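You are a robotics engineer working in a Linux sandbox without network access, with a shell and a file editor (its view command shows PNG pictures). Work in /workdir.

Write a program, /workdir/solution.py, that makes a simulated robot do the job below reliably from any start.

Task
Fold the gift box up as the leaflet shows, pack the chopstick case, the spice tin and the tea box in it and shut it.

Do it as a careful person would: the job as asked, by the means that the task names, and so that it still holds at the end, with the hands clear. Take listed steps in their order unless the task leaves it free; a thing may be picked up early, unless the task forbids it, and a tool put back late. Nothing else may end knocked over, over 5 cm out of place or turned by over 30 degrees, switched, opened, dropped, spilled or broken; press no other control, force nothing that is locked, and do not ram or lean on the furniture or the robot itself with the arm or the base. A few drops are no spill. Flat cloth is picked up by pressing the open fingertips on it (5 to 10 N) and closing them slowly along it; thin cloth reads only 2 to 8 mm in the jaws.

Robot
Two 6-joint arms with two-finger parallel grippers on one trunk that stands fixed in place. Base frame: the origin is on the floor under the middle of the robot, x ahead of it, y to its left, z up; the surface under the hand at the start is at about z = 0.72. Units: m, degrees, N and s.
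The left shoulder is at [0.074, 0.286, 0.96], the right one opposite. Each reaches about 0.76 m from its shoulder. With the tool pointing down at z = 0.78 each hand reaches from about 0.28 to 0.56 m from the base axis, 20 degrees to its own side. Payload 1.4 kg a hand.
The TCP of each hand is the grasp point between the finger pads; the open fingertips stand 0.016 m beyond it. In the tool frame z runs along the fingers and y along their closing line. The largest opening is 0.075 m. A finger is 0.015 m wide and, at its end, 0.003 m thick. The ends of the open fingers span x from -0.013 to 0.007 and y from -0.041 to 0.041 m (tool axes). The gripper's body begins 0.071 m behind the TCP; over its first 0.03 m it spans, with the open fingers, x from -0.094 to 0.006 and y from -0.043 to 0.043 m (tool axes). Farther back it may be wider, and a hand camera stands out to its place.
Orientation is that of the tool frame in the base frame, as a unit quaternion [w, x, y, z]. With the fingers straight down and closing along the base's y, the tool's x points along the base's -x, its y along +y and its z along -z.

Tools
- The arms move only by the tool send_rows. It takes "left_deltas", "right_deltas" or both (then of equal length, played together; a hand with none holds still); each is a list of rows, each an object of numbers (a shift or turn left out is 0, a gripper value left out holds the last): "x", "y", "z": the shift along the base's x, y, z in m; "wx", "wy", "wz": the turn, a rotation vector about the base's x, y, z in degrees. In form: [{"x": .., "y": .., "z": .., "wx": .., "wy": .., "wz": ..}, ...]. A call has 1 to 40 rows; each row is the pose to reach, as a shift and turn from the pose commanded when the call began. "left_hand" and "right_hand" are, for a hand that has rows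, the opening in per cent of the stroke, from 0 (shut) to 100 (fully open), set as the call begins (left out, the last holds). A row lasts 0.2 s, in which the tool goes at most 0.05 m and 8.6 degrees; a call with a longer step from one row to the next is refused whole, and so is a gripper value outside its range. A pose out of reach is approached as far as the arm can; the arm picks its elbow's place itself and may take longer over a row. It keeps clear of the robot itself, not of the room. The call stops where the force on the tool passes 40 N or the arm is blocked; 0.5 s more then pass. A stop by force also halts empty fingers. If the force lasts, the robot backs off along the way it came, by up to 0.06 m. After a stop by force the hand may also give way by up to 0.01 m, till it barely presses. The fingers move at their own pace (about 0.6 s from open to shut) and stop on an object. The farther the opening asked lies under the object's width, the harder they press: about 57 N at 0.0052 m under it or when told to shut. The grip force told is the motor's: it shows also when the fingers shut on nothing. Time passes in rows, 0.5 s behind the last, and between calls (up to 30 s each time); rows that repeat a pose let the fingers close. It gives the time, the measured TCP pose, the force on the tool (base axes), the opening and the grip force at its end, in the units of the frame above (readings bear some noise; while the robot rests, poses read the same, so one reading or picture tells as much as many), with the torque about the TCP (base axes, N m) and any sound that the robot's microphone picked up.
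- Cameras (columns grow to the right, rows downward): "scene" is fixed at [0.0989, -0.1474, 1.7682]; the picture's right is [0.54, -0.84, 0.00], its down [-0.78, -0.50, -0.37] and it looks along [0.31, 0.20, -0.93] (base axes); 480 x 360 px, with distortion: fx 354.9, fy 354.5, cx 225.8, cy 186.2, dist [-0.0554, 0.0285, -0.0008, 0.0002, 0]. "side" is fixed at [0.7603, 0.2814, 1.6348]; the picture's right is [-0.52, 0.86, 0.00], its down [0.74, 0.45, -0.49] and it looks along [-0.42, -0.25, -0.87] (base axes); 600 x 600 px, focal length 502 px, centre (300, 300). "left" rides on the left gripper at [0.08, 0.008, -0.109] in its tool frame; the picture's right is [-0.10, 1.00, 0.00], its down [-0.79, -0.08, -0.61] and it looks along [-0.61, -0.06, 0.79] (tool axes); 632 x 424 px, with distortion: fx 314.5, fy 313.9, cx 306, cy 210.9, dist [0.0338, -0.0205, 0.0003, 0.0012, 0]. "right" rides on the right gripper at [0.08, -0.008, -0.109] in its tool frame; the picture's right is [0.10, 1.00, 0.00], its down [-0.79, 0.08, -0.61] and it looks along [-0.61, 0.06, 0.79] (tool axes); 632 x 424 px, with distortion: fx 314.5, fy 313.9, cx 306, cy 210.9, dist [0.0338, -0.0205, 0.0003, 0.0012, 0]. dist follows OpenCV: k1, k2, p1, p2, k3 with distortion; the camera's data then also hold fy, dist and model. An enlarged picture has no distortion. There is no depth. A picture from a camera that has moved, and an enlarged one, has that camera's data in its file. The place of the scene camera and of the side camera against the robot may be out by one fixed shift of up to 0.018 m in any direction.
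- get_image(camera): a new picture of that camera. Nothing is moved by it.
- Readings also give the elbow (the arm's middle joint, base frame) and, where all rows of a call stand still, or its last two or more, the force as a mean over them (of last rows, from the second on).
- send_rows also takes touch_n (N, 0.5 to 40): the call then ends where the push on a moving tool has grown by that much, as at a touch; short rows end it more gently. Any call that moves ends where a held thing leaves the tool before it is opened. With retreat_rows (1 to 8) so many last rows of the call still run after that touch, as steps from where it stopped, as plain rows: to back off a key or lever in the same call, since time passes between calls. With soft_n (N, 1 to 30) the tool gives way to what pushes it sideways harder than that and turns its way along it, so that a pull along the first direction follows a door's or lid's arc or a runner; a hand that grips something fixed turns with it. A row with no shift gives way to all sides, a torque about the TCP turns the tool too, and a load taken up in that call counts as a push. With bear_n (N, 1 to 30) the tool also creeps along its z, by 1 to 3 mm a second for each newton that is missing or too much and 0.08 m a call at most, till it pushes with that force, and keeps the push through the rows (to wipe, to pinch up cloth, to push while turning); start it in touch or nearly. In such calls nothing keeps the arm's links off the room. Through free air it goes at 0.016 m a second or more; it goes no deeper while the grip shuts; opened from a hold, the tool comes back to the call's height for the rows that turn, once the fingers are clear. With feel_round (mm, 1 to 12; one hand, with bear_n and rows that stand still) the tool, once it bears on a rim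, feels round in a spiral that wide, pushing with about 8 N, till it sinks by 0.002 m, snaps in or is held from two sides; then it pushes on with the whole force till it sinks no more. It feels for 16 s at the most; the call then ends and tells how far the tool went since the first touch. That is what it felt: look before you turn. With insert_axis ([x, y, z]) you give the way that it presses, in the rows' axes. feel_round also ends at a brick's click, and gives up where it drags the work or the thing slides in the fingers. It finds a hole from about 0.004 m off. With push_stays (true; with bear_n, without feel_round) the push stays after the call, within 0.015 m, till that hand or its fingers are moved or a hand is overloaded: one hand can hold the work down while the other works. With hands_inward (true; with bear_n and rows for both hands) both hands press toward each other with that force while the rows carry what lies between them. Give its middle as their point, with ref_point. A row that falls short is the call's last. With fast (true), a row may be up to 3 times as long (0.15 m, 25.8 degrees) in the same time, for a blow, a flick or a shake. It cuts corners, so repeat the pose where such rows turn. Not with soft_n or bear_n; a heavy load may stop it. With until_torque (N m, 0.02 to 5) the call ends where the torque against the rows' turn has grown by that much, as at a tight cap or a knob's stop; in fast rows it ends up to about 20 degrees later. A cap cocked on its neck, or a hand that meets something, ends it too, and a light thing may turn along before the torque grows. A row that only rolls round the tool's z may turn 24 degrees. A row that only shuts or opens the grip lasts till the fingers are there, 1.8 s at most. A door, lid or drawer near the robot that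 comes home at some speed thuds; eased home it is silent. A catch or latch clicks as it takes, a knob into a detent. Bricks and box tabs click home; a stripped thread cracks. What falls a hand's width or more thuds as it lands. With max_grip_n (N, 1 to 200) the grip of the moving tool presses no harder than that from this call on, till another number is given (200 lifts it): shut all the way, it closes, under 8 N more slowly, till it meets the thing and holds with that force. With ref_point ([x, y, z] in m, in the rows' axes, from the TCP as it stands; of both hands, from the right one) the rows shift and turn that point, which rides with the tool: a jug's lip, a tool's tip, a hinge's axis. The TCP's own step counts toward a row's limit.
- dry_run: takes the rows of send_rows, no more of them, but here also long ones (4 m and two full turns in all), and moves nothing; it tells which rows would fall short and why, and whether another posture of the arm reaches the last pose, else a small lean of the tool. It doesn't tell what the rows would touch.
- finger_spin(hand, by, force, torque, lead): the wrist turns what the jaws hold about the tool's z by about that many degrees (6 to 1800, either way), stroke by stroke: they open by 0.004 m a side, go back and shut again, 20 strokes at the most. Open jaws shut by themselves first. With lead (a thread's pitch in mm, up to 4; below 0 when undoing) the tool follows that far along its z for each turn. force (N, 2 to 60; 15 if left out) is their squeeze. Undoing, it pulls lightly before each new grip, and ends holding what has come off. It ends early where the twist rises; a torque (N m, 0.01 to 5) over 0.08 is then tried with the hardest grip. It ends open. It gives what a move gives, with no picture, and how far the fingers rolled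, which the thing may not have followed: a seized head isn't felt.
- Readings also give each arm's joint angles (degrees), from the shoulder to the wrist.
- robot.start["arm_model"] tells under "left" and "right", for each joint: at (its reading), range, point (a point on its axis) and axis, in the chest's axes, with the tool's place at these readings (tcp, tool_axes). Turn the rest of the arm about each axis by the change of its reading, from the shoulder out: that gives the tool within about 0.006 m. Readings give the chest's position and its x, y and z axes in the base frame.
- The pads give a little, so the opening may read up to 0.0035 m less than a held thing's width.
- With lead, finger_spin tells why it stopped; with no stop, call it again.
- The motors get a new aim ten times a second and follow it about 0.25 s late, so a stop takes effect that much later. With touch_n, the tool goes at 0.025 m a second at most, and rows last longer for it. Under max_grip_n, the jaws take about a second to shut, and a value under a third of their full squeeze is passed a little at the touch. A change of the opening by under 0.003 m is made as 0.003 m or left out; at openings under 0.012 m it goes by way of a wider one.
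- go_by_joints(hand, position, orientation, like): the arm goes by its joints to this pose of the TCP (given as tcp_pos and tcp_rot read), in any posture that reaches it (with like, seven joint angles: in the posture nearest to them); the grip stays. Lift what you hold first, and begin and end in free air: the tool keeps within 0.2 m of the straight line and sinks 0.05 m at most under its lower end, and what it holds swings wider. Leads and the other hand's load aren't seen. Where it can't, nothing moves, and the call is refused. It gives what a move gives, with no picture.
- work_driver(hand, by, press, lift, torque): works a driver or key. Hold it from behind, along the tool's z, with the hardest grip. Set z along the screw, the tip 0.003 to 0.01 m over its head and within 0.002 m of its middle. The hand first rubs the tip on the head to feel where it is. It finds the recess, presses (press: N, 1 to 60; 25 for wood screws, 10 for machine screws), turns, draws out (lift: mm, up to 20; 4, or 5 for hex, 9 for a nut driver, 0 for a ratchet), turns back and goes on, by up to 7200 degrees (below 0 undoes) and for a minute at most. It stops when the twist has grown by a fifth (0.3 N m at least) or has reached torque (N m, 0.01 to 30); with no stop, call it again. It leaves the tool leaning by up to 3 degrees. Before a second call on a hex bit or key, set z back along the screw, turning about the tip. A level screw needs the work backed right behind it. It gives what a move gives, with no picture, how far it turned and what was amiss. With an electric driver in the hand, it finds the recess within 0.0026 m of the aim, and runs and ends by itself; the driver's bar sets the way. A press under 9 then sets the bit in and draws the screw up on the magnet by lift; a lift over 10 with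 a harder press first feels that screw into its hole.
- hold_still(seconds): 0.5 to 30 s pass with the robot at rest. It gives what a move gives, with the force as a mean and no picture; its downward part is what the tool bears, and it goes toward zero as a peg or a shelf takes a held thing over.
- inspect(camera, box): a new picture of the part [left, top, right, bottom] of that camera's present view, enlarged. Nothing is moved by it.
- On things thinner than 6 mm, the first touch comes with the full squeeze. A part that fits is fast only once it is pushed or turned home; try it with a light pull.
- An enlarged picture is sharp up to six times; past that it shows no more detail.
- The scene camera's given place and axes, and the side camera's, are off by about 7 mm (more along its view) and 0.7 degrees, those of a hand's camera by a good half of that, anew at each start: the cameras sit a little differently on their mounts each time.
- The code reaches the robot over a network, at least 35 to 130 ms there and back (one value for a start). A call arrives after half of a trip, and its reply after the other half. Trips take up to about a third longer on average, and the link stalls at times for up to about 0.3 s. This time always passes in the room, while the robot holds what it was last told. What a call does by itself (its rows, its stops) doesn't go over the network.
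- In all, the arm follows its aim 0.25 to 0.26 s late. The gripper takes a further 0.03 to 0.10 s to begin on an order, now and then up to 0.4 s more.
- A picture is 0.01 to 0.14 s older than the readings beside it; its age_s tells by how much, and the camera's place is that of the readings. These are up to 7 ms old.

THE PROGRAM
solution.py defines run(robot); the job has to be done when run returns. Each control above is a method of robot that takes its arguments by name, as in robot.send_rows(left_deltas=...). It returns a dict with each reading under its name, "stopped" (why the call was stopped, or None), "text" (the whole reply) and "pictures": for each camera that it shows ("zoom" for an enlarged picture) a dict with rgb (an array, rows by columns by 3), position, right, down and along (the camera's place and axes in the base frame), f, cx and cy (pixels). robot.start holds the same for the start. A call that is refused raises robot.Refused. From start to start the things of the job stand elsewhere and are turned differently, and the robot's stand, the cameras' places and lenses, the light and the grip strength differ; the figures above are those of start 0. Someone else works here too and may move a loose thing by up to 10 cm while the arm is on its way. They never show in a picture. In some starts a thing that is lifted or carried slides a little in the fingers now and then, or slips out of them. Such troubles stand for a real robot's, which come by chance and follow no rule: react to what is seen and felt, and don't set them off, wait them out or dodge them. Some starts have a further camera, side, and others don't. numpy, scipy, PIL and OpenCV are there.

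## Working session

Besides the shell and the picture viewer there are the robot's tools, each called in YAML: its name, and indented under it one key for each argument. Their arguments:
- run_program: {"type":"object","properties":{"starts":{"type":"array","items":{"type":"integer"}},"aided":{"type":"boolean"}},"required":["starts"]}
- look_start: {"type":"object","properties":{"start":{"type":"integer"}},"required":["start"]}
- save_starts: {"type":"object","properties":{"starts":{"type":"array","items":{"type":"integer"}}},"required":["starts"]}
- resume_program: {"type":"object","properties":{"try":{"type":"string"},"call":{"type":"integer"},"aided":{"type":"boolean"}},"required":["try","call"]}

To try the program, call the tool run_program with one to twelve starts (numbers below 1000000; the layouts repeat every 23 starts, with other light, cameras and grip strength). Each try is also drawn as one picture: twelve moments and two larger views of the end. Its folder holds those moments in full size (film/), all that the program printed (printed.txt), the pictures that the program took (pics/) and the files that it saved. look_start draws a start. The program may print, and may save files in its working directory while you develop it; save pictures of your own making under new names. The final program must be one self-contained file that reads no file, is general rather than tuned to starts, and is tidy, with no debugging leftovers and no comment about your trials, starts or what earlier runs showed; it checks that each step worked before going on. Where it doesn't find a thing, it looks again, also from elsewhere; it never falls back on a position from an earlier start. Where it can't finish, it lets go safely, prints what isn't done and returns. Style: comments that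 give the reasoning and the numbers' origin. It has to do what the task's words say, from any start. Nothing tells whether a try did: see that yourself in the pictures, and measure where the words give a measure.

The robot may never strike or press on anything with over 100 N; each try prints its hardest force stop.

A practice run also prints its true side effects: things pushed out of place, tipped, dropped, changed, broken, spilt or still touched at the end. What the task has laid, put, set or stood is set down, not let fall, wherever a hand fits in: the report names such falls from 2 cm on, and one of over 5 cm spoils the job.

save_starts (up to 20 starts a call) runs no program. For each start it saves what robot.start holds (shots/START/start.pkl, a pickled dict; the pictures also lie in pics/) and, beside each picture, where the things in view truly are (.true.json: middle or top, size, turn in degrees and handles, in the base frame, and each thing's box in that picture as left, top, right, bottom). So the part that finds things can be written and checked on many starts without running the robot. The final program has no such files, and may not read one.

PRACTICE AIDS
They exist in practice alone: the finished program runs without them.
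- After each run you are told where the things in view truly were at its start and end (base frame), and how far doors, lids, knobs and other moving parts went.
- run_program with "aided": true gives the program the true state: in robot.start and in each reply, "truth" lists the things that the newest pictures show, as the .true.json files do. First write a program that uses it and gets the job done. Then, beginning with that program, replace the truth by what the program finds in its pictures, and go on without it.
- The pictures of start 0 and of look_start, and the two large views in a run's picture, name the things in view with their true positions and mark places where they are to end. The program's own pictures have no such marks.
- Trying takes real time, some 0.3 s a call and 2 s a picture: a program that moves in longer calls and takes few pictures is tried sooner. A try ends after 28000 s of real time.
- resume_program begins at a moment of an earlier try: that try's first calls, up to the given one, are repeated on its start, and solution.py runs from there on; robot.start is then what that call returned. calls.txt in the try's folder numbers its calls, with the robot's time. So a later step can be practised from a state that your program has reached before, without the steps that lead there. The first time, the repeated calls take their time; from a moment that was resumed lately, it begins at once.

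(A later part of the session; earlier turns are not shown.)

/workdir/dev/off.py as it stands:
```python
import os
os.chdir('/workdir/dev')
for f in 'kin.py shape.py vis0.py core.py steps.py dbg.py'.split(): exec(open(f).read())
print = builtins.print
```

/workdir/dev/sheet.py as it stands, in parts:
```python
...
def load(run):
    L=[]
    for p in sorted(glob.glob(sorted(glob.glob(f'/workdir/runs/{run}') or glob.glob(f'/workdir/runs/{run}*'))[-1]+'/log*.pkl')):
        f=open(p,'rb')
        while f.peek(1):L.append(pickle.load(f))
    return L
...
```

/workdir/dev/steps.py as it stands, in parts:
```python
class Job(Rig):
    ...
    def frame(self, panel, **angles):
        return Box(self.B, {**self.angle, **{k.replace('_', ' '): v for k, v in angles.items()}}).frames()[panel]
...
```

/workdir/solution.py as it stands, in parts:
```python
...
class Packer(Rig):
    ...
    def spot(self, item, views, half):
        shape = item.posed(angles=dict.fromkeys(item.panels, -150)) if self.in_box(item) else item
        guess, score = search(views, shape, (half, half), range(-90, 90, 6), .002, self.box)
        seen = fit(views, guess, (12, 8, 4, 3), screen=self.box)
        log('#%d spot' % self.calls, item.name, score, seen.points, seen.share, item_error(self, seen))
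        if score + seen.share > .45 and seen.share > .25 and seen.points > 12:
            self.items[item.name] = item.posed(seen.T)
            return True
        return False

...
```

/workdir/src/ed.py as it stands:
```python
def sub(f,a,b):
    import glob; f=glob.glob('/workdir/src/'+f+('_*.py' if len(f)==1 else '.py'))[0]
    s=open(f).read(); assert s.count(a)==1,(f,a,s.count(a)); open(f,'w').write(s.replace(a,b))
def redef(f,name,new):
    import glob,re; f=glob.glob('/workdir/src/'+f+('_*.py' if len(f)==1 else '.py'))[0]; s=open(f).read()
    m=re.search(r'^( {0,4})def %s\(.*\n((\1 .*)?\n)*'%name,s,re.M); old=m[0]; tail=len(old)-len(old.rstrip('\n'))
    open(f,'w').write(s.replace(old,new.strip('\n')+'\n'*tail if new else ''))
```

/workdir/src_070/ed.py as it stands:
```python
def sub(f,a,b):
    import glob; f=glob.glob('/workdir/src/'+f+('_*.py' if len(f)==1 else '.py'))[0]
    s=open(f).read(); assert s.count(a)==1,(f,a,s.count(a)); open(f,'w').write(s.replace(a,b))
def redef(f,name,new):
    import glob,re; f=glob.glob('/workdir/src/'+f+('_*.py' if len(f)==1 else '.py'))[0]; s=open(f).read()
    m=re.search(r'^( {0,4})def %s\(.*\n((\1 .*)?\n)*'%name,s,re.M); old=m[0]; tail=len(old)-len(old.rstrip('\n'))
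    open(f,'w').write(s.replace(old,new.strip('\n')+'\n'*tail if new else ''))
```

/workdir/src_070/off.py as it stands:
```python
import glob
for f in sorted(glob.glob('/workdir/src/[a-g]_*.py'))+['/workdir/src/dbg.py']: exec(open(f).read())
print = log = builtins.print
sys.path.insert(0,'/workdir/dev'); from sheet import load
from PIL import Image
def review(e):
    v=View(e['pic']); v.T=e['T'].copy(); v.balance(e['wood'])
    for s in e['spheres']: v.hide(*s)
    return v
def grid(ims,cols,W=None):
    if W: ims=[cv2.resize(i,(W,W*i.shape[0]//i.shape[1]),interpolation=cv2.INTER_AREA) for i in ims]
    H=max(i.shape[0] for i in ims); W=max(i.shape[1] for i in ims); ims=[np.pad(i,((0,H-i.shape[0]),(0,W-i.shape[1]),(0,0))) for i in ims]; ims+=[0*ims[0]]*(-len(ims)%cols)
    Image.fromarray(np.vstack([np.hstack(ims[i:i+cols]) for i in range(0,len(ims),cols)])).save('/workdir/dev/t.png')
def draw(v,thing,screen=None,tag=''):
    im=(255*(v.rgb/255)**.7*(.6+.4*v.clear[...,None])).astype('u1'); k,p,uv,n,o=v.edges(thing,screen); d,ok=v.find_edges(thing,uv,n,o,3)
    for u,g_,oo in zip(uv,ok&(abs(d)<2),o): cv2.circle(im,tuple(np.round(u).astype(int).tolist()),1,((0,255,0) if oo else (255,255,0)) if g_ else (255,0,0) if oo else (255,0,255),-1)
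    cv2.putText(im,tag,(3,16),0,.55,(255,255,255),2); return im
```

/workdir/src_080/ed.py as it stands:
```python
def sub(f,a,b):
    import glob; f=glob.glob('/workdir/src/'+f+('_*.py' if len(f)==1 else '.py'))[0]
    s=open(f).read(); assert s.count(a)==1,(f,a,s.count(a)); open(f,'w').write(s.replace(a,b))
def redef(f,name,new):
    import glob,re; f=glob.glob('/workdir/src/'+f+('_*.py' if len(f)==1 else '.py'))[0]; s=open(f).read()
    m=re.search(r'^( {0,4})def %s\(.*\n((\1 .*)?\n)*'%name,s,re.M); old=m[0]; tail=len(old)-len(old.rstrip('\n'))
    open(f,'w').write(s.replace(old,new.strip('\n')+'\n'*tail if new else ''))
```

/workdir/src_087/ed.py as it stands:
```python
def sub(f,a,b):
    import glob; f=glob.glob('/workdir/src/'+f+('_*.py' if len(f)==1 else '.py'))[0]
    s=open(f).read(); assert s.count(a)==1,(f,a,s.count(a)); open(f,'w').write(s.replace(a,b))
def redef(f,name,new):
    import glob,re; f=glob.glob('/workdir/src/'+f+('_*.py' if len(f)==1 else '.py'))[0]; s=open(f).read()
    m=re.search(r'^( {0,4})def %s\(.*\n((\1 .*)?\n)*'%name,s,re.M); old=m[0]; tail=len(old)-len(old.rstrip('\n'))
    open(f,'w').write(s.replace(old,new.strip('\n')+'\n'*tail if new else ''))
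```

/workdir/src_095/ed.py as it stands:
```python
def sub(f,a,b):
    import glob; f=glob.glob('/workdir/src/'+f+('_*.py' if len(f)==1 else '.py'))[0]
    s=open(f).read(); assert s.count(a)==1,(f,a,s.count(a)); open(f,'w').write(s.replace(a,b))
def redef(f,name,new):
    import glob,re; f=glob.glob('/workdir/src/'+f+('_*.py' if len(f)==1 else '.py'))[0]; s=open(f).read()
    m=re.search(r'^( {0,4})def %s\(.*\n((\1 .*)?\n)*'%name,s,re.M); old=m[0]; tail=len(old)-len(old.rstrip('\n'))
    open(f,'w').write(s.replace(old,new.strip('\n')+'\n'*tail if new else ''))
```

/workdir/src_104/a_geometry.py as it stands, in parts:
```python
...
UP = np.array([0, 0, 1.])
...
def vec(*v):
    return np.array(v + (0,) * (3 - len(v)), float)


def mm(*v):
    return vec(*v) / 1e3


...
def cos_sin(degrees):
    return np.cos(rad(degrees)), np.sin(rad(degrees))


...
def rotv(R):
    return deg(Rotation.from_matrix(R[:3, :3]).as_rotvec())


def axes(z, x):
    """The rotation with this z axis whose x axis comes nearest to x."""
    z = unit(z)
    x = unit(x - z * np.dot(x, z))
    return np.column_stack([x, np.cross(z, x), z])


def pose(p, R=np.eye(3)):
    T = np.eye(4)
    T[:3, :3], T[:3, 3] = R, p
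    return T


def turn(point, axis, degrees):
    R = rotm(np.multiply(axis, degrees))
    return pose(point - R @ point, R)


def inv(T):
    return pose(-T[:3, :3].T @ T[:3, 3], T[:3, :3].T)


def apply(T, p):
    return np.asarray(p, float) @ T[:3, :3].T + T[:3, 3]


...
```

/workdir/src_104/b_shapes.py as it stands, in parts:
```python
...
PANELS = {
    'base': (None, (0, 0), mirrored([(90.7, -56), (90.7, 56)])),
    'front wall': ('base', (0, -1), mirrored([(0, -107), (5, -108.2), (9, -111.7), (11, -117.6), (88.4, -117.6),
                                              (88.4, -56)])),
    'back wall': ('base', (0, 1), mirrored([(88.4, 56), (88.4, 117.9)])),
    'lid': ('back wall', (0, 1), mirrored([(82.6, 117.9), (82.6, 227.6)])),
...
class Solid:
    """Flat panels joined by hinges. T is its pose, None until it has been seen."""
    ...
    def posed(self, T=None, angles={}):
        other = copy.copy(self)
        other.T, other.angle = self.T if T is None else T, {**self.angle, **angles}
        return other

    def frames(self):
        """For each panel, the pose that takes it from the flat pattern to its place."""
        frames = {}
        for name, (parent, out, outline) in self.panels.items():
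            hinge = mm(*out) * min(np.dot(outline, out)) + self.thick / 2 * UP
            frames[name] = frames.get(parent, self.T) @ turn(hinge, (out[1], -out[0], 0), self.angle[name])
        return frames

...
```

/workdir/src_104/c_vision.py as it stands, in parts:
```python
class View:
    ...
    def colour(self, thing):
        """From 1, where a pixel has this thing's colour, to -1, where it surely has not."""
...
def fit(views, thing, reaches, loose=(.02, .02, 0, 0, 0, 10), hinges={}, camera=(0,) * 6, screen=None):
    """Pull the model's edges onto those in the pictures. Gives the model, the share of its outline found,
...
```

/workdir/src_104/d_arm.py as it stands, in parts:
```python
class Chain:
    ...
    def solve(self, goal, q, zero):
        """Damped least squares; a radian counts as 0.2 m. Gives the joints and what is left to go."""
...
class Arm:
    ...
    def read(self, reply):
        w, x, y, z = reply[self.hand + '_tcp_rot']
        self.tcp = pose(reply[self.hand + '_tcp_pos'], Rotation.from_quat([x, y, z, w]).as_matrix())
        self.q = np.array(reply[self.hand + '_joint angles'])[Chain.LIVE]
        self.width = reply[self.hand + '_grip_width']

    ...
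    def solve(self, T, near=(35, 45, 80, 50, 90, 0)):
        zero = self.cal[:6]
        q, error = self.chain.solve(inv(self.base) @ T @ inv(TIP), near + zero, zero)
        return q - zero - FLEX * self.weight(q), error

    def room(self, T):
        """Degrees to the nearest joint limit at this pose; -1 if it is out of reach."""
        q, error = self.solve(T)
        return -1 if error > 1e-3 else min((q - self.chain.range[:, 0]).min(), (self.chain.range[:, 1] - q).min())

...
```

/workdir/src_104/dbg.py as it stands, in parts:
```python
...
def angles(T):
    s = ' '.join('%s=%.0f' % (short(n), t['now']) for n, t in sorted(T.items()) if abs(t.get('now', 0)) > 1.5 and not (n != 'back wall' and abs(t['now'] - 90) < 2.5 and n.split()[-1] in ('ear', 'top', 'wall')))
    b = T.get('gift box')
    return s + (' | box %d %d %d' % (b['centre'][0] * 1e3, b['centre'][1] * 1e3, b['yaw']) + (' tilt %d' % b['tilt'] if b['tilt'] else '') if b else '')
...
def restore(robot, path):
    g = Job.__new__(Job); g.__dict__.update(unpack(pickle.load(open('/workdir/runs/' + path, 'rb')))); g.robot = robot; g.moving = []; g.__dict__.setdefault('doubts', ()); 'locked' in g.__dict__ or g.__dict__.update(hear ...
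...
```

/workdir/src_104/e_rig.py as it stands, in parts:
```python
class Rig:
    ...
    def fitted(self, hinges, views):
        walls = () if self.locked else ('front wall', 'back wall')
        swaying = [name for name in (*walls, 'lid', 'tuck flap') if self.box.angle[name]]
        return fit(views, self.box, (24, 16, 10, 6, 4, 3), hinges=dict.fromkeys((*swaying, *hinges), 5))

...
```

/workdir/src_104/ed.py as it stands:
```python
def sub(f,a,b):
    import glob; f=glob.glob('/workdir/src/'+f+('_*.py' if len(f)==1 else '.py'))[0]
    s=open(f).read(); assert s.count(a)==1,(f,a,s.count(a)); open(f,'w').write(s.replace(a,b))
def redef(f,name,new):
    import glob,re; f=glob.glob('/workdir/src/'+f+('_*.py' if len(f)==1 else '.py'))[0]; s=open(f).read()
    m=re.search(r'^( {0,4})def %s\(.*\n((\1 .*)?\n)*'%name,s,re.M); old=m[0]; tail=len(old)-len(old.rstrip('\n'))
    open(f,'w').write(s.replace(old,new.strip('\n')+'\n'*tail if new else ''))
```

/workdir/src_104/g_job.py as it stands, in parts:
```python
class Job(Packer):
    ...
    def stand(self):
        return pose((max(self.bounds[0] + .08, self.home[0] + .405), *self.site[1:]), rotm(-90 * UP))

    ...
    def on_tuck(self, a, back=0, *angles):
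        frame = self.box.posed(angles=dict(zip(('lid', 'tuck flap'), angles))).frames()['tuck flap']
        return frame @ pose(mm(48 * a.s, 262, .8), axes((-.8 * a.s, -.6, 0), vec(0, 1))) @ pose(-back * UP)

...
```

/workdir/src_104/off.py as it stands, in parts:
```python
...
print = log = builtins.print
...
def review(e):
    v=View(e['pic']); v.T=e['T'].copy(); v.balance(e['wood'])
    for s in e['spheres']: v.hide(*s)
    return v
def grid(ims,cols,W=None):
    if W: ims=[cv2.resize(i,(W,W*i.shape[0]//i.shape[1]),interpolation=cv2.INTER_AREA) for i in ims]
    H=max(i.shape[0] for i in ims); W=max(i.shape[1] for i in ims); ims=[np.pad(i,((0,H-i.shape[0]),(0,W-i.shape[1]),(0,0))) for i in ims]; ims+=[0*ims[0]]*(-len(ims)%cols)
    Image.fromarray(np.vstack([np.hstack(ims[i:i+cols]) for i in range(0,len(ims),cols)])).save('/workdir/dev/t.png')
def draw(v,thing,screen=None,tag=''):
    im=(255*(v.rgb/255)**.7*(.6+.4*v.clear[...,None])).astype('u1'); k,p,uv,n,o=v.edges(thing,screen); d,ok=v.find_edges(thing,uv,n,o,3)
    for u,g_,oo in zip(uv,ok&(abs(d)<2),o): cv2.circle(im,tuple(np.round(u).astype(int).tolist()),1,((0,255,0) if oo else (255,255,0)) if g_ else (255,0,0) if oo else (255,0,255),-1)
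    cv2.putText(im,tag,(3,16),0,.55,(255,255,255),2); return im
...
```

View /workdir/dev/t.png

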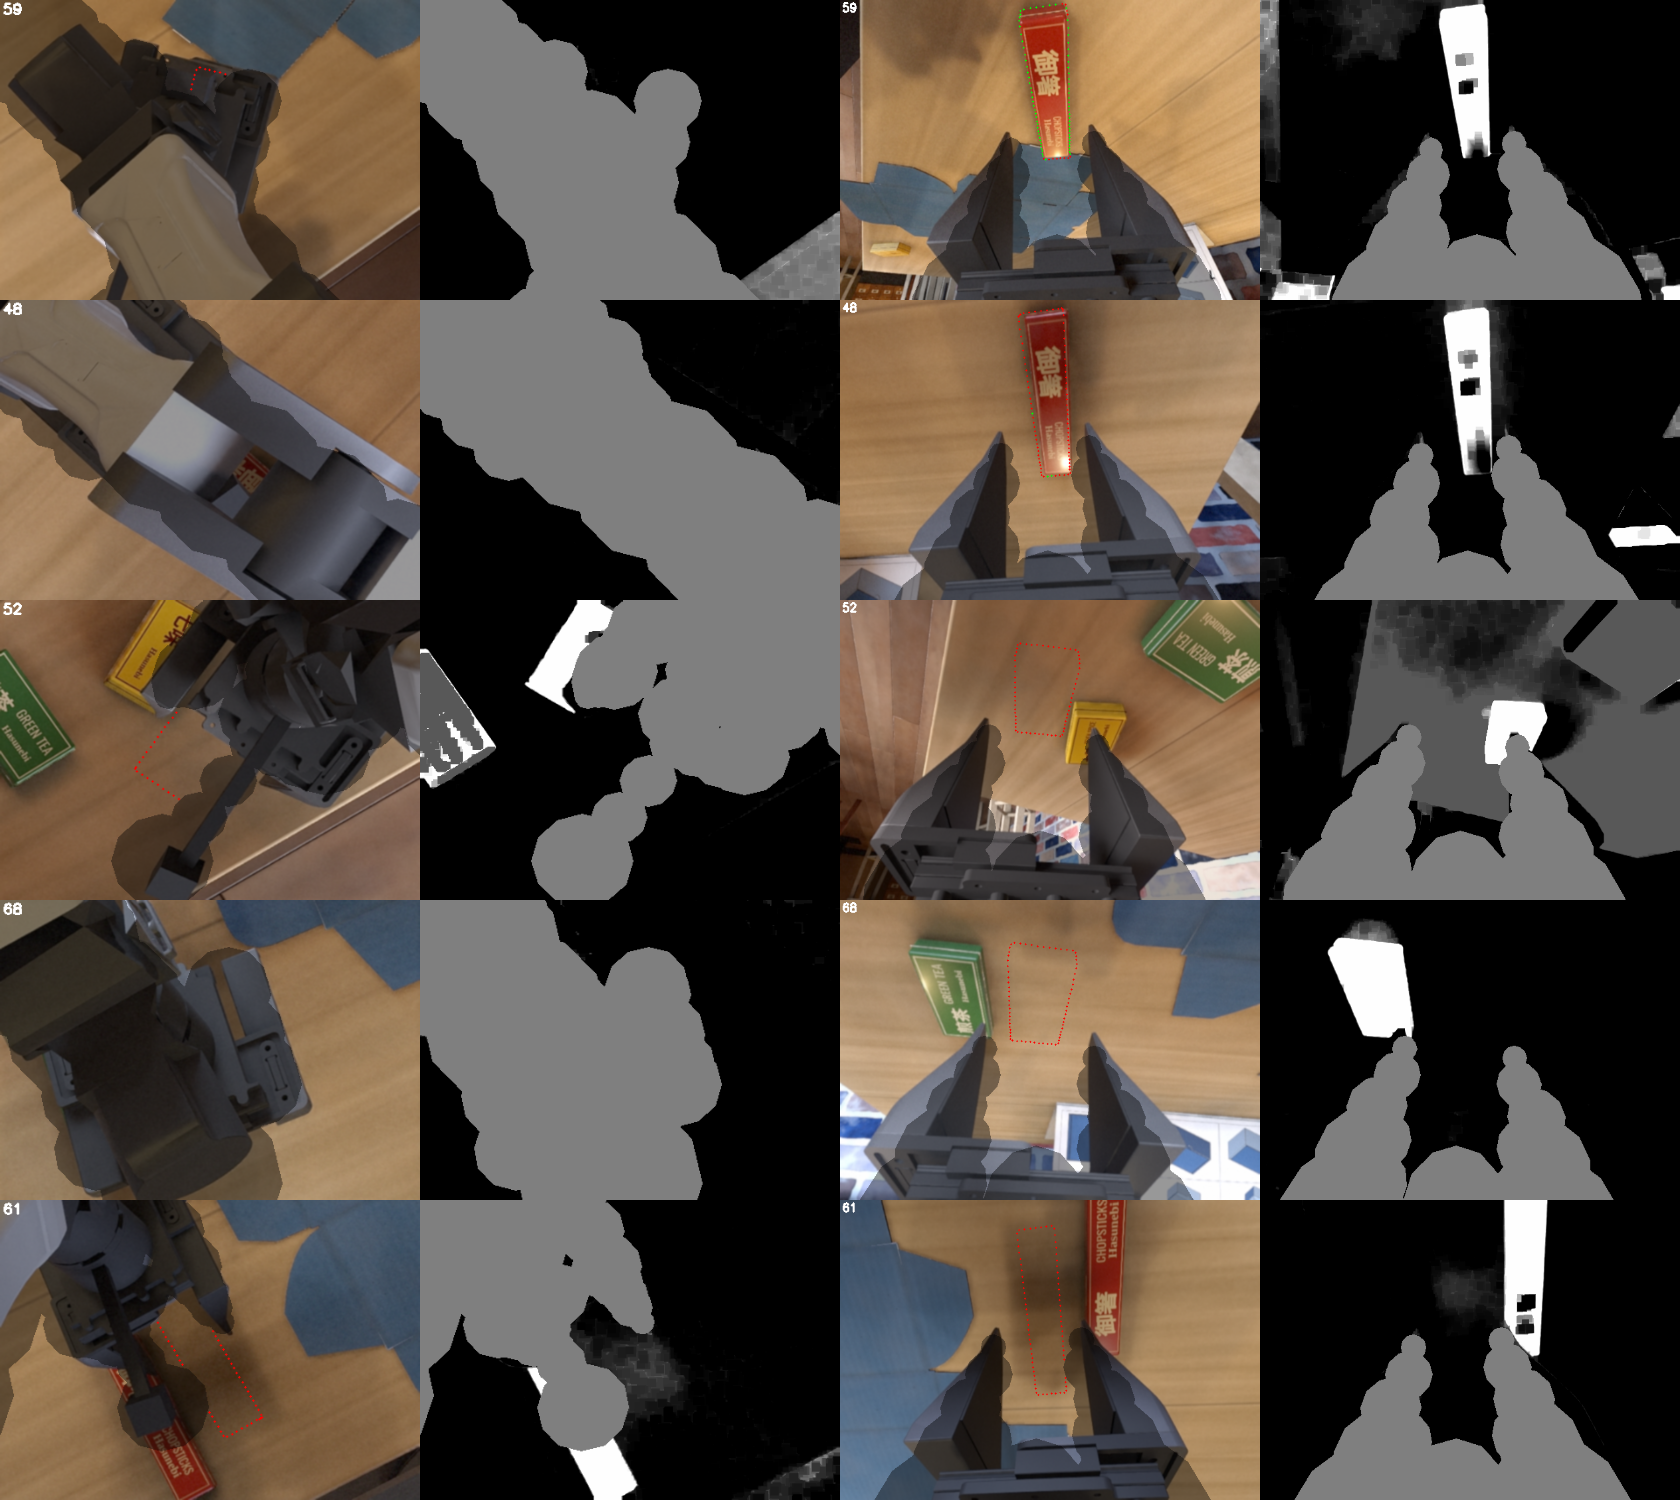

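```bash
cd /workdir; python3 - <<'E'
exec(open('src/ed.py').read())
sub('f',"        seen = fit(views, guess, (12, 8, 4, 3), screen=self.box)\n","        seen = max((fit(views, start, (12, 8, 4, 3), screen=self.box) for start in (guess, shape)),\n                   key=lambda fitted: fitted.points)\n")
E
R=104 S=37 FROM='CHECKPOINT edges' src/l | head -40
```

```text
== 104_start37
CHECKPOINT edges 99 t=219 23:35:29
#104 locate 393 0.98 err [1. 0.2 -0.5]
drag -5.31 0 [40. 220.] [-80. -40.]
#107 locate 298 0.97 err [0.6 0.5 -0.1]
#112 locate 390 0.97 err [1.1 0.3 -0.5]
drag -5.30 0 [40. 220.] [-80. -40.]
#115 locate 300 0.98 err [0.7 0.4 -0.1]
#120 locate 392 0.98 err [1.1 0.2 -0.5]
drag -5.28 0 [40. 220.] [-80. -40.]
#123 locate 299 0.98 err [0.8 0.4 -0.1]
#128 locate 388 0.97 err [1.1 0.5 -0.5]
drag -5.25 0 [40. 220.] [-80. -40.]
#131 locate 298 0.98 err [0.9 0.3 -0.2]
#136 locate 392 0.98 err [1.2 0.3 -0.5]
drag -5.27 0 [40. 220.] [-80. -40.]
#139 locate 301 0.98 err [0.8 0.5 -0.2]
#144 locate 391 0.98 err [1.2 0.5 -0.5]
drag -5.27 0 [40. 220.] [-80. -40.]
#147 locate 297 0.97 err [0.8 0.4 -0.2]
#152 locate 388 0.97 err [1.2 0.5 -0.5]
drag -5.26 0 [40. 220.] [-80. -40.]
#155 locate 298 0.97 err [1. 0.3 -0.1]
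#160 locate 391 0.98 err [1.2 0.3 -0.5]
drag -5.26 0 [40. 220.] [-80. -40.]
#163 locate 298 0.98 err [0.8 0.2 -0.2]
walls: the flat box does not follow the hands
#176 locate 391 0.98 err [1.2 0.4 -0.5]
#180 locate 388 0.97 err [1.1 0.4 -0.6]
drag -5.21 0 [40. 220.] [-80. -40.]
#183 locate 301 0.98 err [0.9 0.3 -0.2]
#188 locate 393 0.98 err [1.3 0.4 -0.5]
drag -5.29 0 [40. 220.] [-80. -40.]
#191 locate 299 0.98 err [0.9 0.3 -0.2]
#196 locate 391 0.98 err [1.3 0.5 -0.5]
drag -5.27 0 [40. 220.] [-80. -40.]
#199 locate 299 0.98 err [0.8 0.1 -0.2]
#204 locate 391 0.98 err [1.3 0.5 -0.5]
drag -5.28 0 [40. 220.] [-80. -40.]
#207 locate 297 0.97 err [0.9 0.1 -0.2]
```

```bash
cd /workdir; R=104 S=55 FROM='CHECKPOINT wings' src/l | head -40; R=104 S=68 FROM='CHECKPOINT pack' src/l | head -20;  R=104 S=85 FROM='CHECKPOINT wings' src/l | head -70
```

```text
== 104_start55
CHECKPOINT wings 425 t=863 23:49:20
#427 locate 258 0.86 err [-0.4 -0.2 -0.1]
#433 twist 16 L [-98 -31 283] e[1 -2 2] R [48 49 173] e[0 -1 -2]
#440 locate 235 0.66 err [-0.2 -0.8 -0.2] lid -8/-7 tf 25/55
tuck: the tuck flap is folded by only 25 degrees
#446 locate 215 0.83 err [-0. -0.5 -0.2]
#448 locate 196 0.81 err [-0.3 -0.5 -0. ] tf 25/55
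#454 twist 16 R [47 49 171] e[-1 -3 -3]
#460 locate 236 0.57 err [-0.5 -0.5 -0.4] lid -11/-9 tf 25/59
tuck: the tuck flap is folded by only 25 degrees
#466 locate 254 0.86 err [-0.6 -0.2 -0.2]
#468 locate 201 0.82 err [-0.6 -0.1 -0.1] tf 25/59
#474 twist 16 R [53 57 168] e[5 2 -6]
#480 locate 258 0.69 err [-0.7 -1. -0.5] lid -7/-7 tf 25/67
tuck: the tuck flap is folded by only 25 degrees
#486 locate 258 0.88 err [-0.6 0.3 0.1]
#488 locate 94 0.84 err [-0.5 0.1 0.1] tf 25/67
#494 shifted left 11 L [-11 -50 42] e[-2 2 0] w2
#499 locate 254 0.86 err [-0.8 -0.2 -0.4]
#501 locate 235 0.85 err [-0.4 -0.3 -0.1] tf 25/67
#506 twist 16 R [51 49 168] e[3 1 -6]
#512 locate 265 0.69 err [-0. -0.3 -0.3] lid -7/-7 tf 25/71
tuck: the tuck flap is folded by only 25 degrees
#518 locate 257 0.88 err [-0.2 -0.1 -0.2]
#520 locate 240 0.87 err [-0.4 0. 0. ] tf 25/71
#526 twist 16 R [52 52 167] e[4 5 -7]
#532 locate 258 0.68 err [-0.2 -0.3 -0.6] lid -7/-7 tf 25/72
tuck: the tuck flap is folded by only 25 degrees
[('run', 1593), ('<module>', 1), ('attempt', 1054)] Failed('five tries have failed')
== 104_start68
CHECKPOINT pack 389 t=772 23:47:24
#391 locate 173 0.81 err [0.4 0.9 0.4]
wing: the right hand cannot reach
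#410 locate 540 0.83 err [-0.7 0.4 -0.3] rlw 1
#412 locate 170 0.80 err [0.5 1.1 0.3]
wing: the right hand cannot reach
#431 locate 467 0.74 err [0.9 0. -0.1] rlw 2
#433 locate 169 0.80 err [0.8 1. 0.3]
wing: the right hand cannot reach
#452 locate 483 0.83 err [-0.7 -0.1 -0.5] rlw -0
#454 locate 168 0.92 err [-1.1 -0.2 -0.3]
wing: the right hand cannot reach
#473 locate 463 0.75 err [-0.6 0. 0.1] rlw 1
#475 locate 168 0.80 err [0.6 0.2 0. ]
wing: the right hand cannot reach
[('run', 1593), ('<module>', 1), ('attempt', 1054)] Failed('five tries have failed')
== 104_start85
CHECKPOINT wings 417 t=856 23:49:10
#419 locate 74 0.73 err [0.1 5.1 0.2] llw 95/68
#424 shifted left 11 L [-32 -45 43] e[0 -2 1] w2
#429 locate 162 0.59 err [0.6 -0.9 0.5]
#431 locate 134 0.61 err [1.7 6.5 0.5] llw 95/68
#437 twist 17 R [46 49 170] e[-2 -2 -2] w1
#443 locate 262 0.59 err [-1.4 -0.7 0.5] lid -9/-9 tf 59/59 llw 95/68
CHECKPOINT tuck 443 t=916 23:50:34
#445 locate 192 0.64 err [0.2 -0.6 0.3] llw 95/68
#446 close R [1 58 163] e[2 -2 -1] w56
#447 close R [1 56 163] e[2 0 0] w47
#448 close R [-10 4 121] e[-9 32 36] w39
shut: the right hand is off its path
!449 stopped in row 4 (right hand): the held thing left the tool; the commanded pose is now the measured one
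#461 locate 462 0.71 err [-0.6 -0.1 0.7] lid 9 tf 59
#463 locate 142 0.63 err [2.1 -0.2 0.7] lid 12/6 tf 60/86 lwt 90/97 liw 90/83 llw 95/66
#464 close R [3 28 143] e[4 -3 -8] w56
#465 close R [3 24 144] e[5 -2 -7] w47
#466 close R [-8 -11 106] e[-6 16 21] w38
shut: the right hand is off its path
!467 stopped in row 3 (right hand): the held thing left the tool; the commanded pose is now the measured one
#479 locate 439 0.72 err [-0.5 -0.8 0.3] lid 8 tf 69 lwt 90/97 llw 95/65
#481 locate 439 0.72 err [13.8 76.2 12. ] tf 69/145 llw 95/65
shut: the box is not where and as it should be
#487 locate 439 0.72 err [17.8 79.4 8.9] lwt 90/97 liw 90/83 llw 95/65
#495 locate 405 0.70 err [2.3 -0.1 0.1] lwt 90/97 liw 90/83 llw 95/65
#497 locate 405 0.70 err [4.2 84.3 1.6] tf 72/138 llw 95/64
shut: the box is not where and as it should be
#503 locate 405 0.70 err [18.1 103.3 -12.8] tf 72/80 lwt 90/97 liw 90/83 llw 95/64
#511 locate 75 0.16 err [4.2 -11.4 3.1] lid 11/4 tf 73/80 lwt 90/97 liw 90/83 llw 95/64
shut: the box is not where and as it should be
[('run', 1593), ('<module>', 1), ('attempt', 1054)] Failed('five tries have failed')
```

```bash
cd /workdir; R=104 S=85 FROM='CHECKPOINT pack' TO='CHECKPOINT wings' src/l; cat > src/t15.py <<'E'
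exec(open('/workdir/src/off.py').read())
ims=[]
for run,ns in (('104_start55',(439,440)),('104_start85',(416,417))):
    E=[e for e in load(run) if e['n'] in ns and 'T' in e]
    for e in E:
        v=review(e); b=Solid('gift box',PANELS,1.6,0.).posed(*e['box']); ims.append(draw(v,b,None,run[-2:]))
        c=v.colour(b)*v.clear; ims.append(np.dstack([(127+127*c).astype('u1')]*3))
grid(ims,4,480)
E
python3 src/t15.py
```

```text
== 104_start85
CHECKPOINT pack 371 t=760 23:46:41
#373 locate 228 0.75 err [1.9 -0.3 0.3]
#381 round L [-49 70 201] e[-1 2 -4] w2 R [65 50 121] e[-4 -5 -3] w42
#385 pinch L [-48 70 201] e[0 2 -4] w2 R [48 62 121] e[-1 1 -2] w11
#394 locate 385 0.85 err [-1.1 -0.7 0.9] rlw 95/95
#396 locate 190 0.78 err [0.3 -0.5 0.7]
#404 round L [-77 56 119] e[-8 1 -5] w42 R [55 79 197] e[7 11 -9] w1
#408 pinch L [-67 69 113] e[-18 8 -10] w11 R [61 80 192] e[13 11 -13] w1
#417 locate 311 0.63 err [1.8 0.2 0.2] llw 95/68
CHECKPOINT wings 417 t=856 23:49:10
```

View /workdir/dev/t.png

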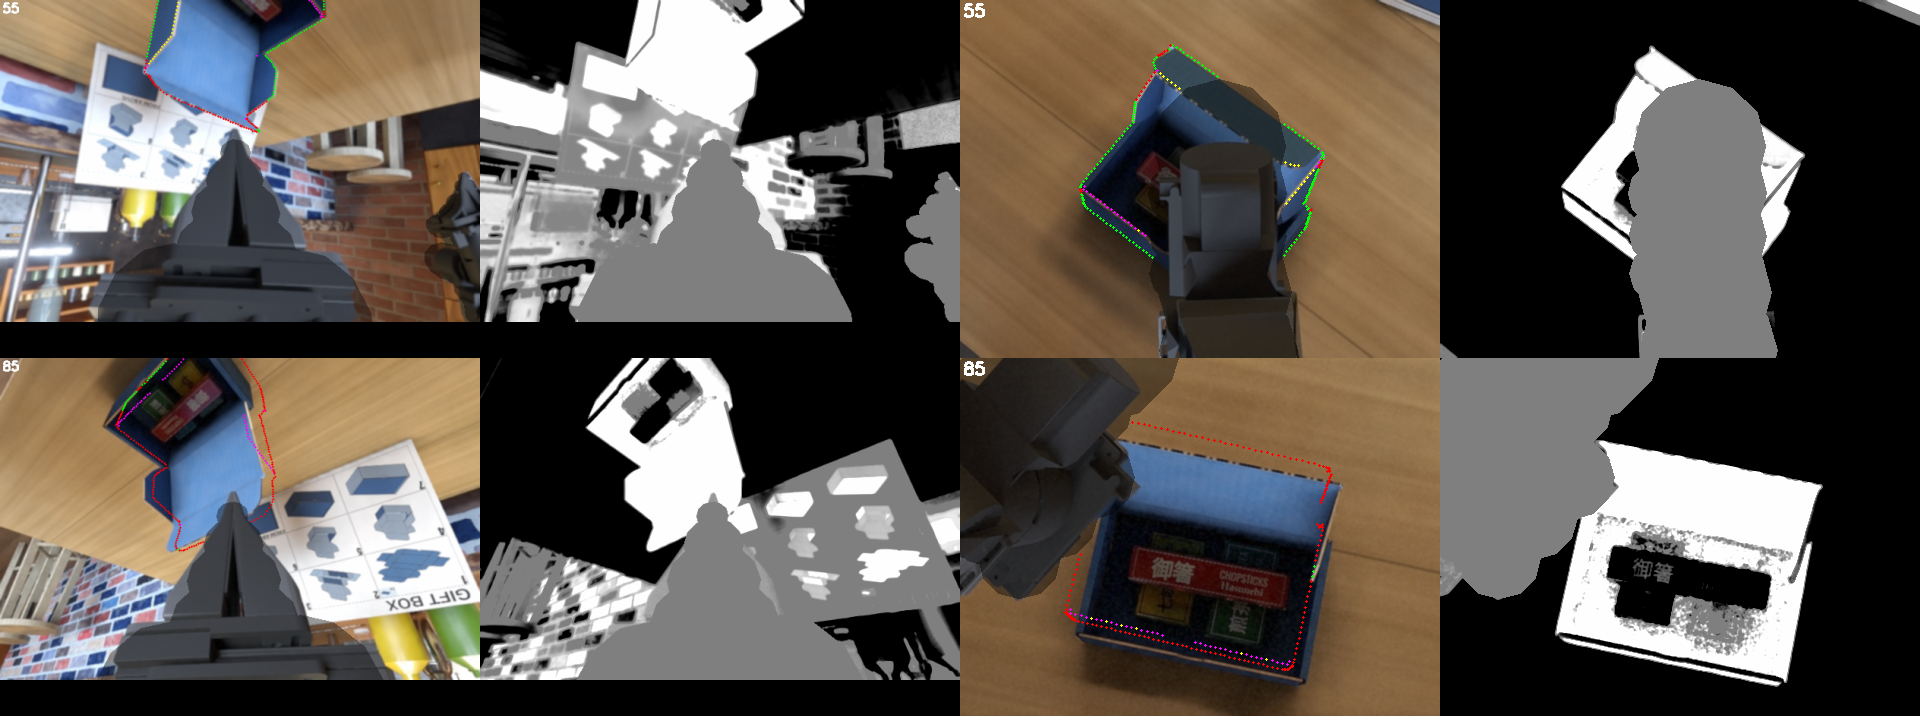

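```bash
cd /workdir; cat > src/t16.py <<'E'
exec(open('/workdir/src/off.py').read())
def rooms(g,s,att,box):
    a=g.arm[s]; frame=box.frames()['lid']; hinge=(82.6*s,178)
    def behind(angle,width,r=35):
        c,n=cos_sin(angle); p=mm(*hinge)+mm(a.s*(r*c+2*n),0,r*n-2*c-width/2); return frame@pose(p,att)
    P=[behind(-22,42,70),behind(-32,42,44),behind(50,42),behind(115,42),behind(165,11),behind(50,45,50)]
    return [int(a.room(T)) for T in P], a.solve(P[0])[0].round()
for st in (68,77,85,55):
    g=restore(None,'104_start%d/cp_pack.pkl'%st)
    print(st,(g.box.T[:2,3]*1e3).round(),rotv(g.box.T)[2].round(),'stand',(g.stand[:2,3]*1e3).round(),'home',(g.home*1e3).round(),'lid',round(g.box.angle['lid']),'tuck',round(g.box.angle['tuck flap']))
    for s in (1,-1):
        print('  ',s,*rooms(g,s,axes((-.94*s,-.34,0),vec(0,-1)),g.box),g.arm[s].cal[:6], 'holder',int(g.arm[-s].room(g.on_tuck(g.arm[-s]))),int(g.arm[-s].room(g.on_tuck(g.arm[-s],.05))))
print(g.arm[1].chain.range)
E
python3 src/t16.py
```

```text
68 [388.  19.] -89.0 stand [387.  17.] home [-18.  17.   0.] lid -12 tuck 20
   1 [0, 14, 17, 17, 18, 17] [  0.  73.  39.  87.  20. -91.] [-0.2  0.2  0.4 -4.3 -0.3 -1.9] holder 8 17
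   -1 [15, 15, 15, 16, 16, 15] [ -2.  60.  64.  68.  18. -89.] [ 0.4  0.3  0.2  0.9  1.7 -1.1] holder 10 18
77 [409.  -7.] -89.0 stand [408.  -9.] home [ 3. -9.  0.] lid -14 tuck 11
   1 [0, 14, 18, 18, 18, 18] [  1.  76.  34.  88.  21. -93.] [-0.1  0.4 -0.2 -2.2 -1.2  1.5] holder 7 15
   -1 [17, 17, 17, 17, 18, 17] [ -1.  62.  61.  68.  20. -87.] [ 0.1  0.8  0.4  1.4 -0.2 -1.3] holder 13 21
85 [397.   2.] -90.0 stand [396.   1.] home [-9.  1.  0.] lid -10 tuck 17
   1 [11, 14, 14, 15, 16, 14] [ -1.  66.  51.  77.  17. -88.] [ 0.6  0.3 -0.3 -2.8  2.5 -3.7] holder 11 19
   -1 [18, 18, 18, 19, 20, 18] [ -0.  57.  68.  61.  21. -92.] [-0.3  0.8 -0.5  3.5 -1.1  1.6] holder 7 15
55 [395.  -0.] -89.0 stand [393.  -3.] home [-12.  -3.   0.] lid -9 tuck 16
   1 [15, 16, 16, 17, 18, 16] [  0.  64.  54.  73.  19. -90.] [-0.1  0.  -0.2  1.1  0.3 -3. ] holder 8 16
   -1 [17, 16, 16, 17, 18, 16] [ -2.  61.  62.  68.  19. -89.] [ 0.2 -0.1  0.6  0.8  0.3 -2.6] holder 8 17
[[-148.  173.]
 [ -88.  118.]
 [  18.  175.]
 [ -88.   88.]
 [   2.  178.]
 [-118.  118.]]
```

```bash
cd /workdir; cat > src/t16.py <<'E'
exec(open('/workdir/src/off.py').read())
def rooms(g,s,att,box,r0):
    a=g.arm[s]; frame=box.frames()['lid']; hinge=(82.6*s,178)
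    def behind(angle,width,r=35):
        c,n=cos_sin(angle); p=mm(*hinge)+mm(a.s*(r*c+2*n),0,r*n-2*c-width/2); return frame@pose(p,att)
    P=[behind(r0[0],42,r0[1]),behind(-32,42,44),behind(50,42),behind(165,11),behind(50,45,50)]
    g.box=box; h=g.arm[-s]
    return [int(a.room(T)) for T in P]+[int(h.room(g.on_tuck(h)))]
for st in (68,77):
    g=restore(None,'104_start%d/cp_pack.pkl'%st); B=g.box
    for nz in (0,-.05,-.1):
      for r0 in ((-22,70),(-25,62)):
        R=[]
        for dx,dy,yaw,lid in itertools.product((-.01,.01),(-.01,.01),(-3,3),(-16,0)):
            b=B.posed(pose((dx,dy,0))@g.stand@turn(vec(0),UP,yaw),{'lid':lid})
            R.append(rooms(g,1,axes((-.94,-.34,nz),vec(0,-1)),b,r0))
        print(st,nz,r0,np.min(R,0),(np.array(R)<1).sum(0))
E
python3 src/t16.py
```

```text
68 0 (-22, 70) [-1 -1  8 17  7  3] [4 3 0 0 0 0]
68 0 (-25, 62) [-1 -1  8 17  7  3] [4 3 0 0 0 0]
68 -0.05 (-22, 70) [-1  0 17 18 17  3] [3 1 0 0 0 0]
68 -0.05 (-25, 62) [-1  0 17 18 17  3] [3 1 0 0 0 0]
68 -0.1 (-22, 70) [ 2 17 18 19 18  3] [0 0 0 0 0 0]
68 -0.1 (-25, 62) [ 7 17 18 19 18  3] [0 0 0 0 0 0]
77 0 (-22, 70) [-1 -1 13 17 11  0] [4 3 0 0 0 1]
77 0 (-25, 62) [-1 -1 13 17 11  0] [4 3 0 0 0 1]
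77 -0.05 (-22, 70) [-1  5 18 19 18  0] [2 0 0 0 0 1]
77 -0.05 (-25, 62) [-1  5 18 19 18  0] [1 0 0 0 0 1]
77 -0.1 (-22, 70) [ 7 19 19 20 19  0] [0 0 0 0 0 1]
77 -0.1 (-25, 62) [12 19 19 20 19  0] [0 0 0 0 0 1]
```

```bash
cd /workdir; cat > src/t16.py <<'E'
exec(open('/workdir/src/off.py').read())
g=restore(None,'104_start77/cp_pack.pkl'); B=g.box; h=g.arm[-1]
for dx,dy,yaw,lid,tuck in ((0,0,0,-10,15),(.02,0,0,-10,15),(0,.02,0,-10,15),(0,0,4,-10,15),(0,0,0,-16,15),(0,0,0,0,15),(0,0,0,-10,5),(0,0,0,-10,35),(0,0,0,-10,60)):
    g.box=B.posed(pose((dx,dy,0))@g.stand@turn(vec(0),UP,yaw),{'lid':lid,'tuck flap':tuck}); T=g.on_tuck(h); print(dx,dy,yaw,lid,tuck,int(h.room(T)),h.solve(T)[0].round())
E
python3 src/t16.py; SHOW=pinch_over,force ONCE=1 src/mk 104_start85/pack/wings
```

```text
0 0 0 -10 15 8 [ 11.  32.  98.  28.  39. 110.]
0.02 0 0 -10 15 9 [ 11.  36.  91.  31.  39. 109.]
0 0.02 0 -10 15 12 [  9.  32.  98.  32.  38. 106.]
0 0 4 -10 15 2 [ 11.  29. 105.  21.  40. 115.]
0 0 0 -16 15 8 [ 11.  38.  88.  38.  38. 109.]
0 0 0 0 15 7 [ 12.  24. 113.  11.  41. 110.]
0 0 0 -10 5 8 [ 11.  38.  87.  43.  37. 110.]
0 0 0 -10 35 9 [ 12.  25. 116.  -1.  43. 108.]
0 0 0 -10 60 14 [ 14.  24. 133. -38.  48. 104.]
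```

resume_program:
  try: "104_start85"
  call: 371
  aided: true

```text
start 85: the program ran to its end; ended at 869 s after 55 calls; force stops 0; side effects: none; picture: runs/105_start85/film.png
truly, at the start (base frame, m): gift box middle [0.444, -0.075, 0.721], turned 44.0 degrees; chopstick case middle [0.449, 0.325, 0.728], turned -9.0 degrees; gift box inside top [0.441, -0.072, 0.722], turned 44.0 degrees; spice tin middle [0.435, -0.403, 0.729], turned -22.0 degrees; tea box middle [0.526, -0.336, 0.729], turned -86.0 degrees; gift box lid middle [0.325, 0.05, 0.721], turned to -0.0 degrees (shut 90.0, open 0.0); gift box tuck flap middle [0.268, 0.11, 0.721], turned to -0.0 degrees (shut 90.0, open 0.0); gift box right lid wing middle [0.401, 0.124, 0.721], turned to 0.0 degrees (shut 90.0, open 0.0); gift box left front ear middle [0.421, -0.215, 0.721], turned to -0.0 degrees (shut 90.0, open 0.0); gift box back wall middle [0.384, -0.012, 0.721], turned to -0.0 degrees (shut 90.0, open 0.0); gift box left lid wing middle [0.248, -0.022, 0.721], turned to 0.0 degrees (shut 90.0, open 0.0); gift box left inner wall middle [0.308, -0.205, 0.721], turned to 0.0 degrees (shut 90.0, open 0.0); gift box left wall top middle [0.332, -0.182, 0.721], turned to 0.0 degrees (shut 90.0, open 0.0); gift box right back ear middle [0.467, 0.065, 0.721], turned to 0.0 degrees (shut 90.0, open 0.0); gift box left outer wall middle [0.356, -0.159, 0.721], turned to -0.0 degrees (shut 90.0, open 0.0); gift box left back ear middle [0.303, -0.091, 0.721], turned to 0.0 degrees (shut 90.0, open 0.0)
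truly, at the end (base frame, m): gift box middle [0.404, 0.005, 0.721], turned -91.0 degrees; chopstick case middle [0.413, 0.003, 0.748], turned -90.0 degrees; gift box inside top [0.408, 0.005, 0.722], turned -91.0 degrees; spice tin middle [0.407, 0.034, 0.731], turned -1.0 degrees; tea box middle [0.407, -0.027, 0.731], turned -1.0 degrees
truly, parts that move: gift box lid turns from 90 (shut) to 0 (open) degrees: -0 at the start, -23.5 to 9.8 on the way, -11 at the end; gift box tuck flap turns from 90 (shut) to 0 (open) degrees: -0 at the start, -0 to 53.2 on the way, 21.7 at the end; gift box right lid wing turns from 90 (shut) to 0 (open) degrees: 0 at the start, -5.1 to 171.5 on the way, 94.9 at the end; gift box left front ear turns from 90 (shut) to 0 (open) degrees: -0 at the start, -22 to 167.7 on the way, 89.5 at the end; gift box back wall turns from 90 (shut) to 0 (open) degrees: -0 at the start, -0 to 140.5 on the way, 91.2 at the end; gift box left lid wing turns from 90 (shut) to 0 (open) degrees: 0 at the start, 0 to 165.7 on the way, 91.9 at the end; gift box left inner wall turns from 90 (shut) to 0 (open) degrees: 0 at the start, 0 to 105.7 on the way, 91.1 at the end; gift box left wall top turns from 90 (shut) to 0 (open) degrees: 0 at the start, 0 to 103.5 on the way, 89.2 at the end
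```

```bash
cd /workdir; W=220 src/l; python3 dev/sheet.py 105_start85 4 400 round pinch
```

```text
== 105_start85
#373 locate 224 0.73 err [1.9 -0.3 0.3]
#382 round L [-49 71 201] e[-1 2 -4] w2 f[-1 0 9] q[12 30 103 21 41 107] R [66 51 123] e[-4 -4 -1] w42 f[3 6 -2] q[9 44 92 30 17 -58] | bw=91 lid=-13 riw=92 rlw=118 tf=21 | box 406 4 -90
#387 pinch L [-48 70 201] e[0 2 -4] w2 f[0 2 10] q[12 30 103 21 41 107] R [49 62 120] e[0 0 -2] w11 f[1 -6 1] q[11 45 91 24 19 -51] | bw=91 lid=-14 riw=92 rlw=172 tf=21 | box 403 5 -91
#396 locate 407 0.83 err [-1. -0.5 0.4] rlw 95/95
#398 locate 186 0.77 err [0.1 -0.5 0.2]
#407 round L [-67 49 123] e[3 -4 0] w42 f[-2 6 -3] q[11 37 104 16 21 -62] R [51 68 199] e[3 4 -6] w1 f[-1 4 4] q[10 32 102 23 39 112] | bw=91 llw=116 lid=-12 rlw=95 tf=23 | box 404 5 -91
#412 pinch L [-53 62 121] e[-3 3 -1] w11 f[-3 -6 2] q[13 38 103 9 24 -56] R [51 66 200] e[3 2 -6] w1 f[0 4 5] q[10 32 102 23 39 112] | bw=91 llw=166 lid=-11 rlw=95 tf=22 | box 403 5 -91
#421 locate 361 0.73 err [0.5 -0.7 0.3] llw 91/92
CHECKPOINT wings 421 t=857 00:16:46
```

View /workdir/dev/t.png

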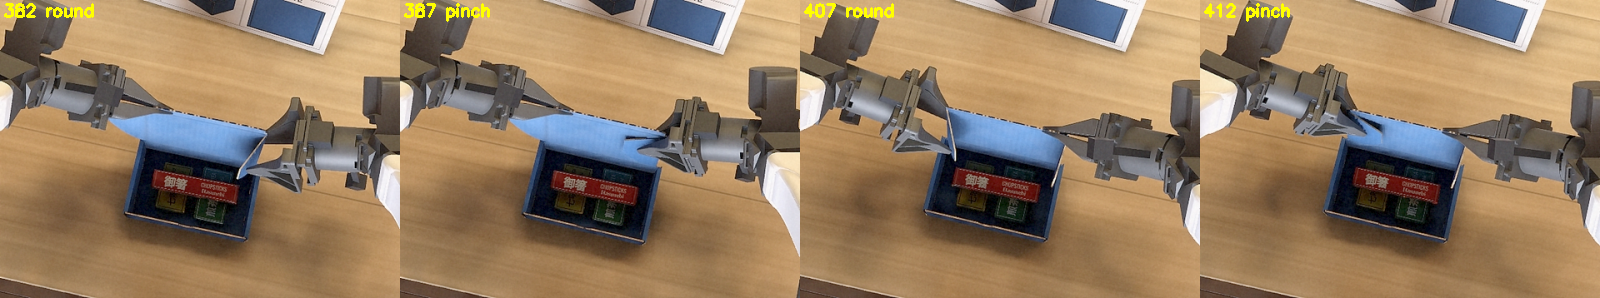

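```bash
cd /workdir; cat src/fake.py; cat > src/t15.py <<'E'
exec(open('/workdir/src/off.py').read())
ims=[]
for run,ns in (('104_start85',(461,463,479,481,495,497)),):
    E=[e for e in load(run) if e['n'] in ns and 'T' in e]
    for e in E:
        v=review(e); b=Solid('gift box',PANELS,1.6,0.).posed(*e['box']); ims.append(draw(v,b,None,str(e['n']))); print(e['n'],angles(e['truth']),(apply(inv(b.T),e['tips'][1][:3,3])*1e3).round())
grid(ims,6,320)
E
python3 src/t15.py; sed -n '478,483p' runs/104_start85/calls.txt | cut -c1-200
```

```text
import json
_T={t['name']:t for t in json.load(open('/workdir/shots/%s/pics/000_scene.true.json'%(sys.argv[1:] or [4])[0]))['things']}
_search=search
def search(views,thing,half,*a,**k):
    if isinstance(thing,Item) and half[0]>.2: t=_T[thing.name]; return thing.posed(pose((*t['centre'][:2],TABLE+.018),rotm(t['yaw']*UP))),.8
    return _search(views,thing,half,*a,**k)
Fake.hold_still=Fake.send_rows
Rig.calibrate=lambda g,a:None
@wrap(Rig,'grip')
def _(g,inner,a,*r,**k):
    inner(g,a,*r,**k); f=sys._getframe(2)
    if f.f_code.co_name=='take': a.width=f.f_locals['item'].width
def scan(views,box,g,_s=scan): _s(views,box,{k:list(v)[:2] for k,v in g.items()}); return box.posed(angles={k:20 for k in g if not box.angle[k]})
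Rig.confirm=lambda *a:None
461  | box 394 9 -94 [512. -99. 211.]
463 bw=91 liw=83 llw=66 lwt=97 lid=6 rlw=95 tf=86 | box 394 9 -94 [ -5.  43. 201.]
479 llw=65 lwt=97 | box 356 19 -94 [530. -26. 210.]
481 bw=91 llw=65 lid=10 rlw=95 tf=145 | box 286 54 -106 [ 27. -54.  89.]
495 liw=83 llw=65 lwt=97 | box 282 54 -103 [540. 136. 212.]
497 bw=91 llw=64 lid=10 rlw=95 tf=138 | box 201 77 -104 [ 26. -58.  90.]
478 1013.5 s send_rows
479 1013.7 s inspect
480 1022.5 s send_rows
481 1022.6 s inspect
482 1023.7 s send_rows
483 1025.7 s send_rows
```

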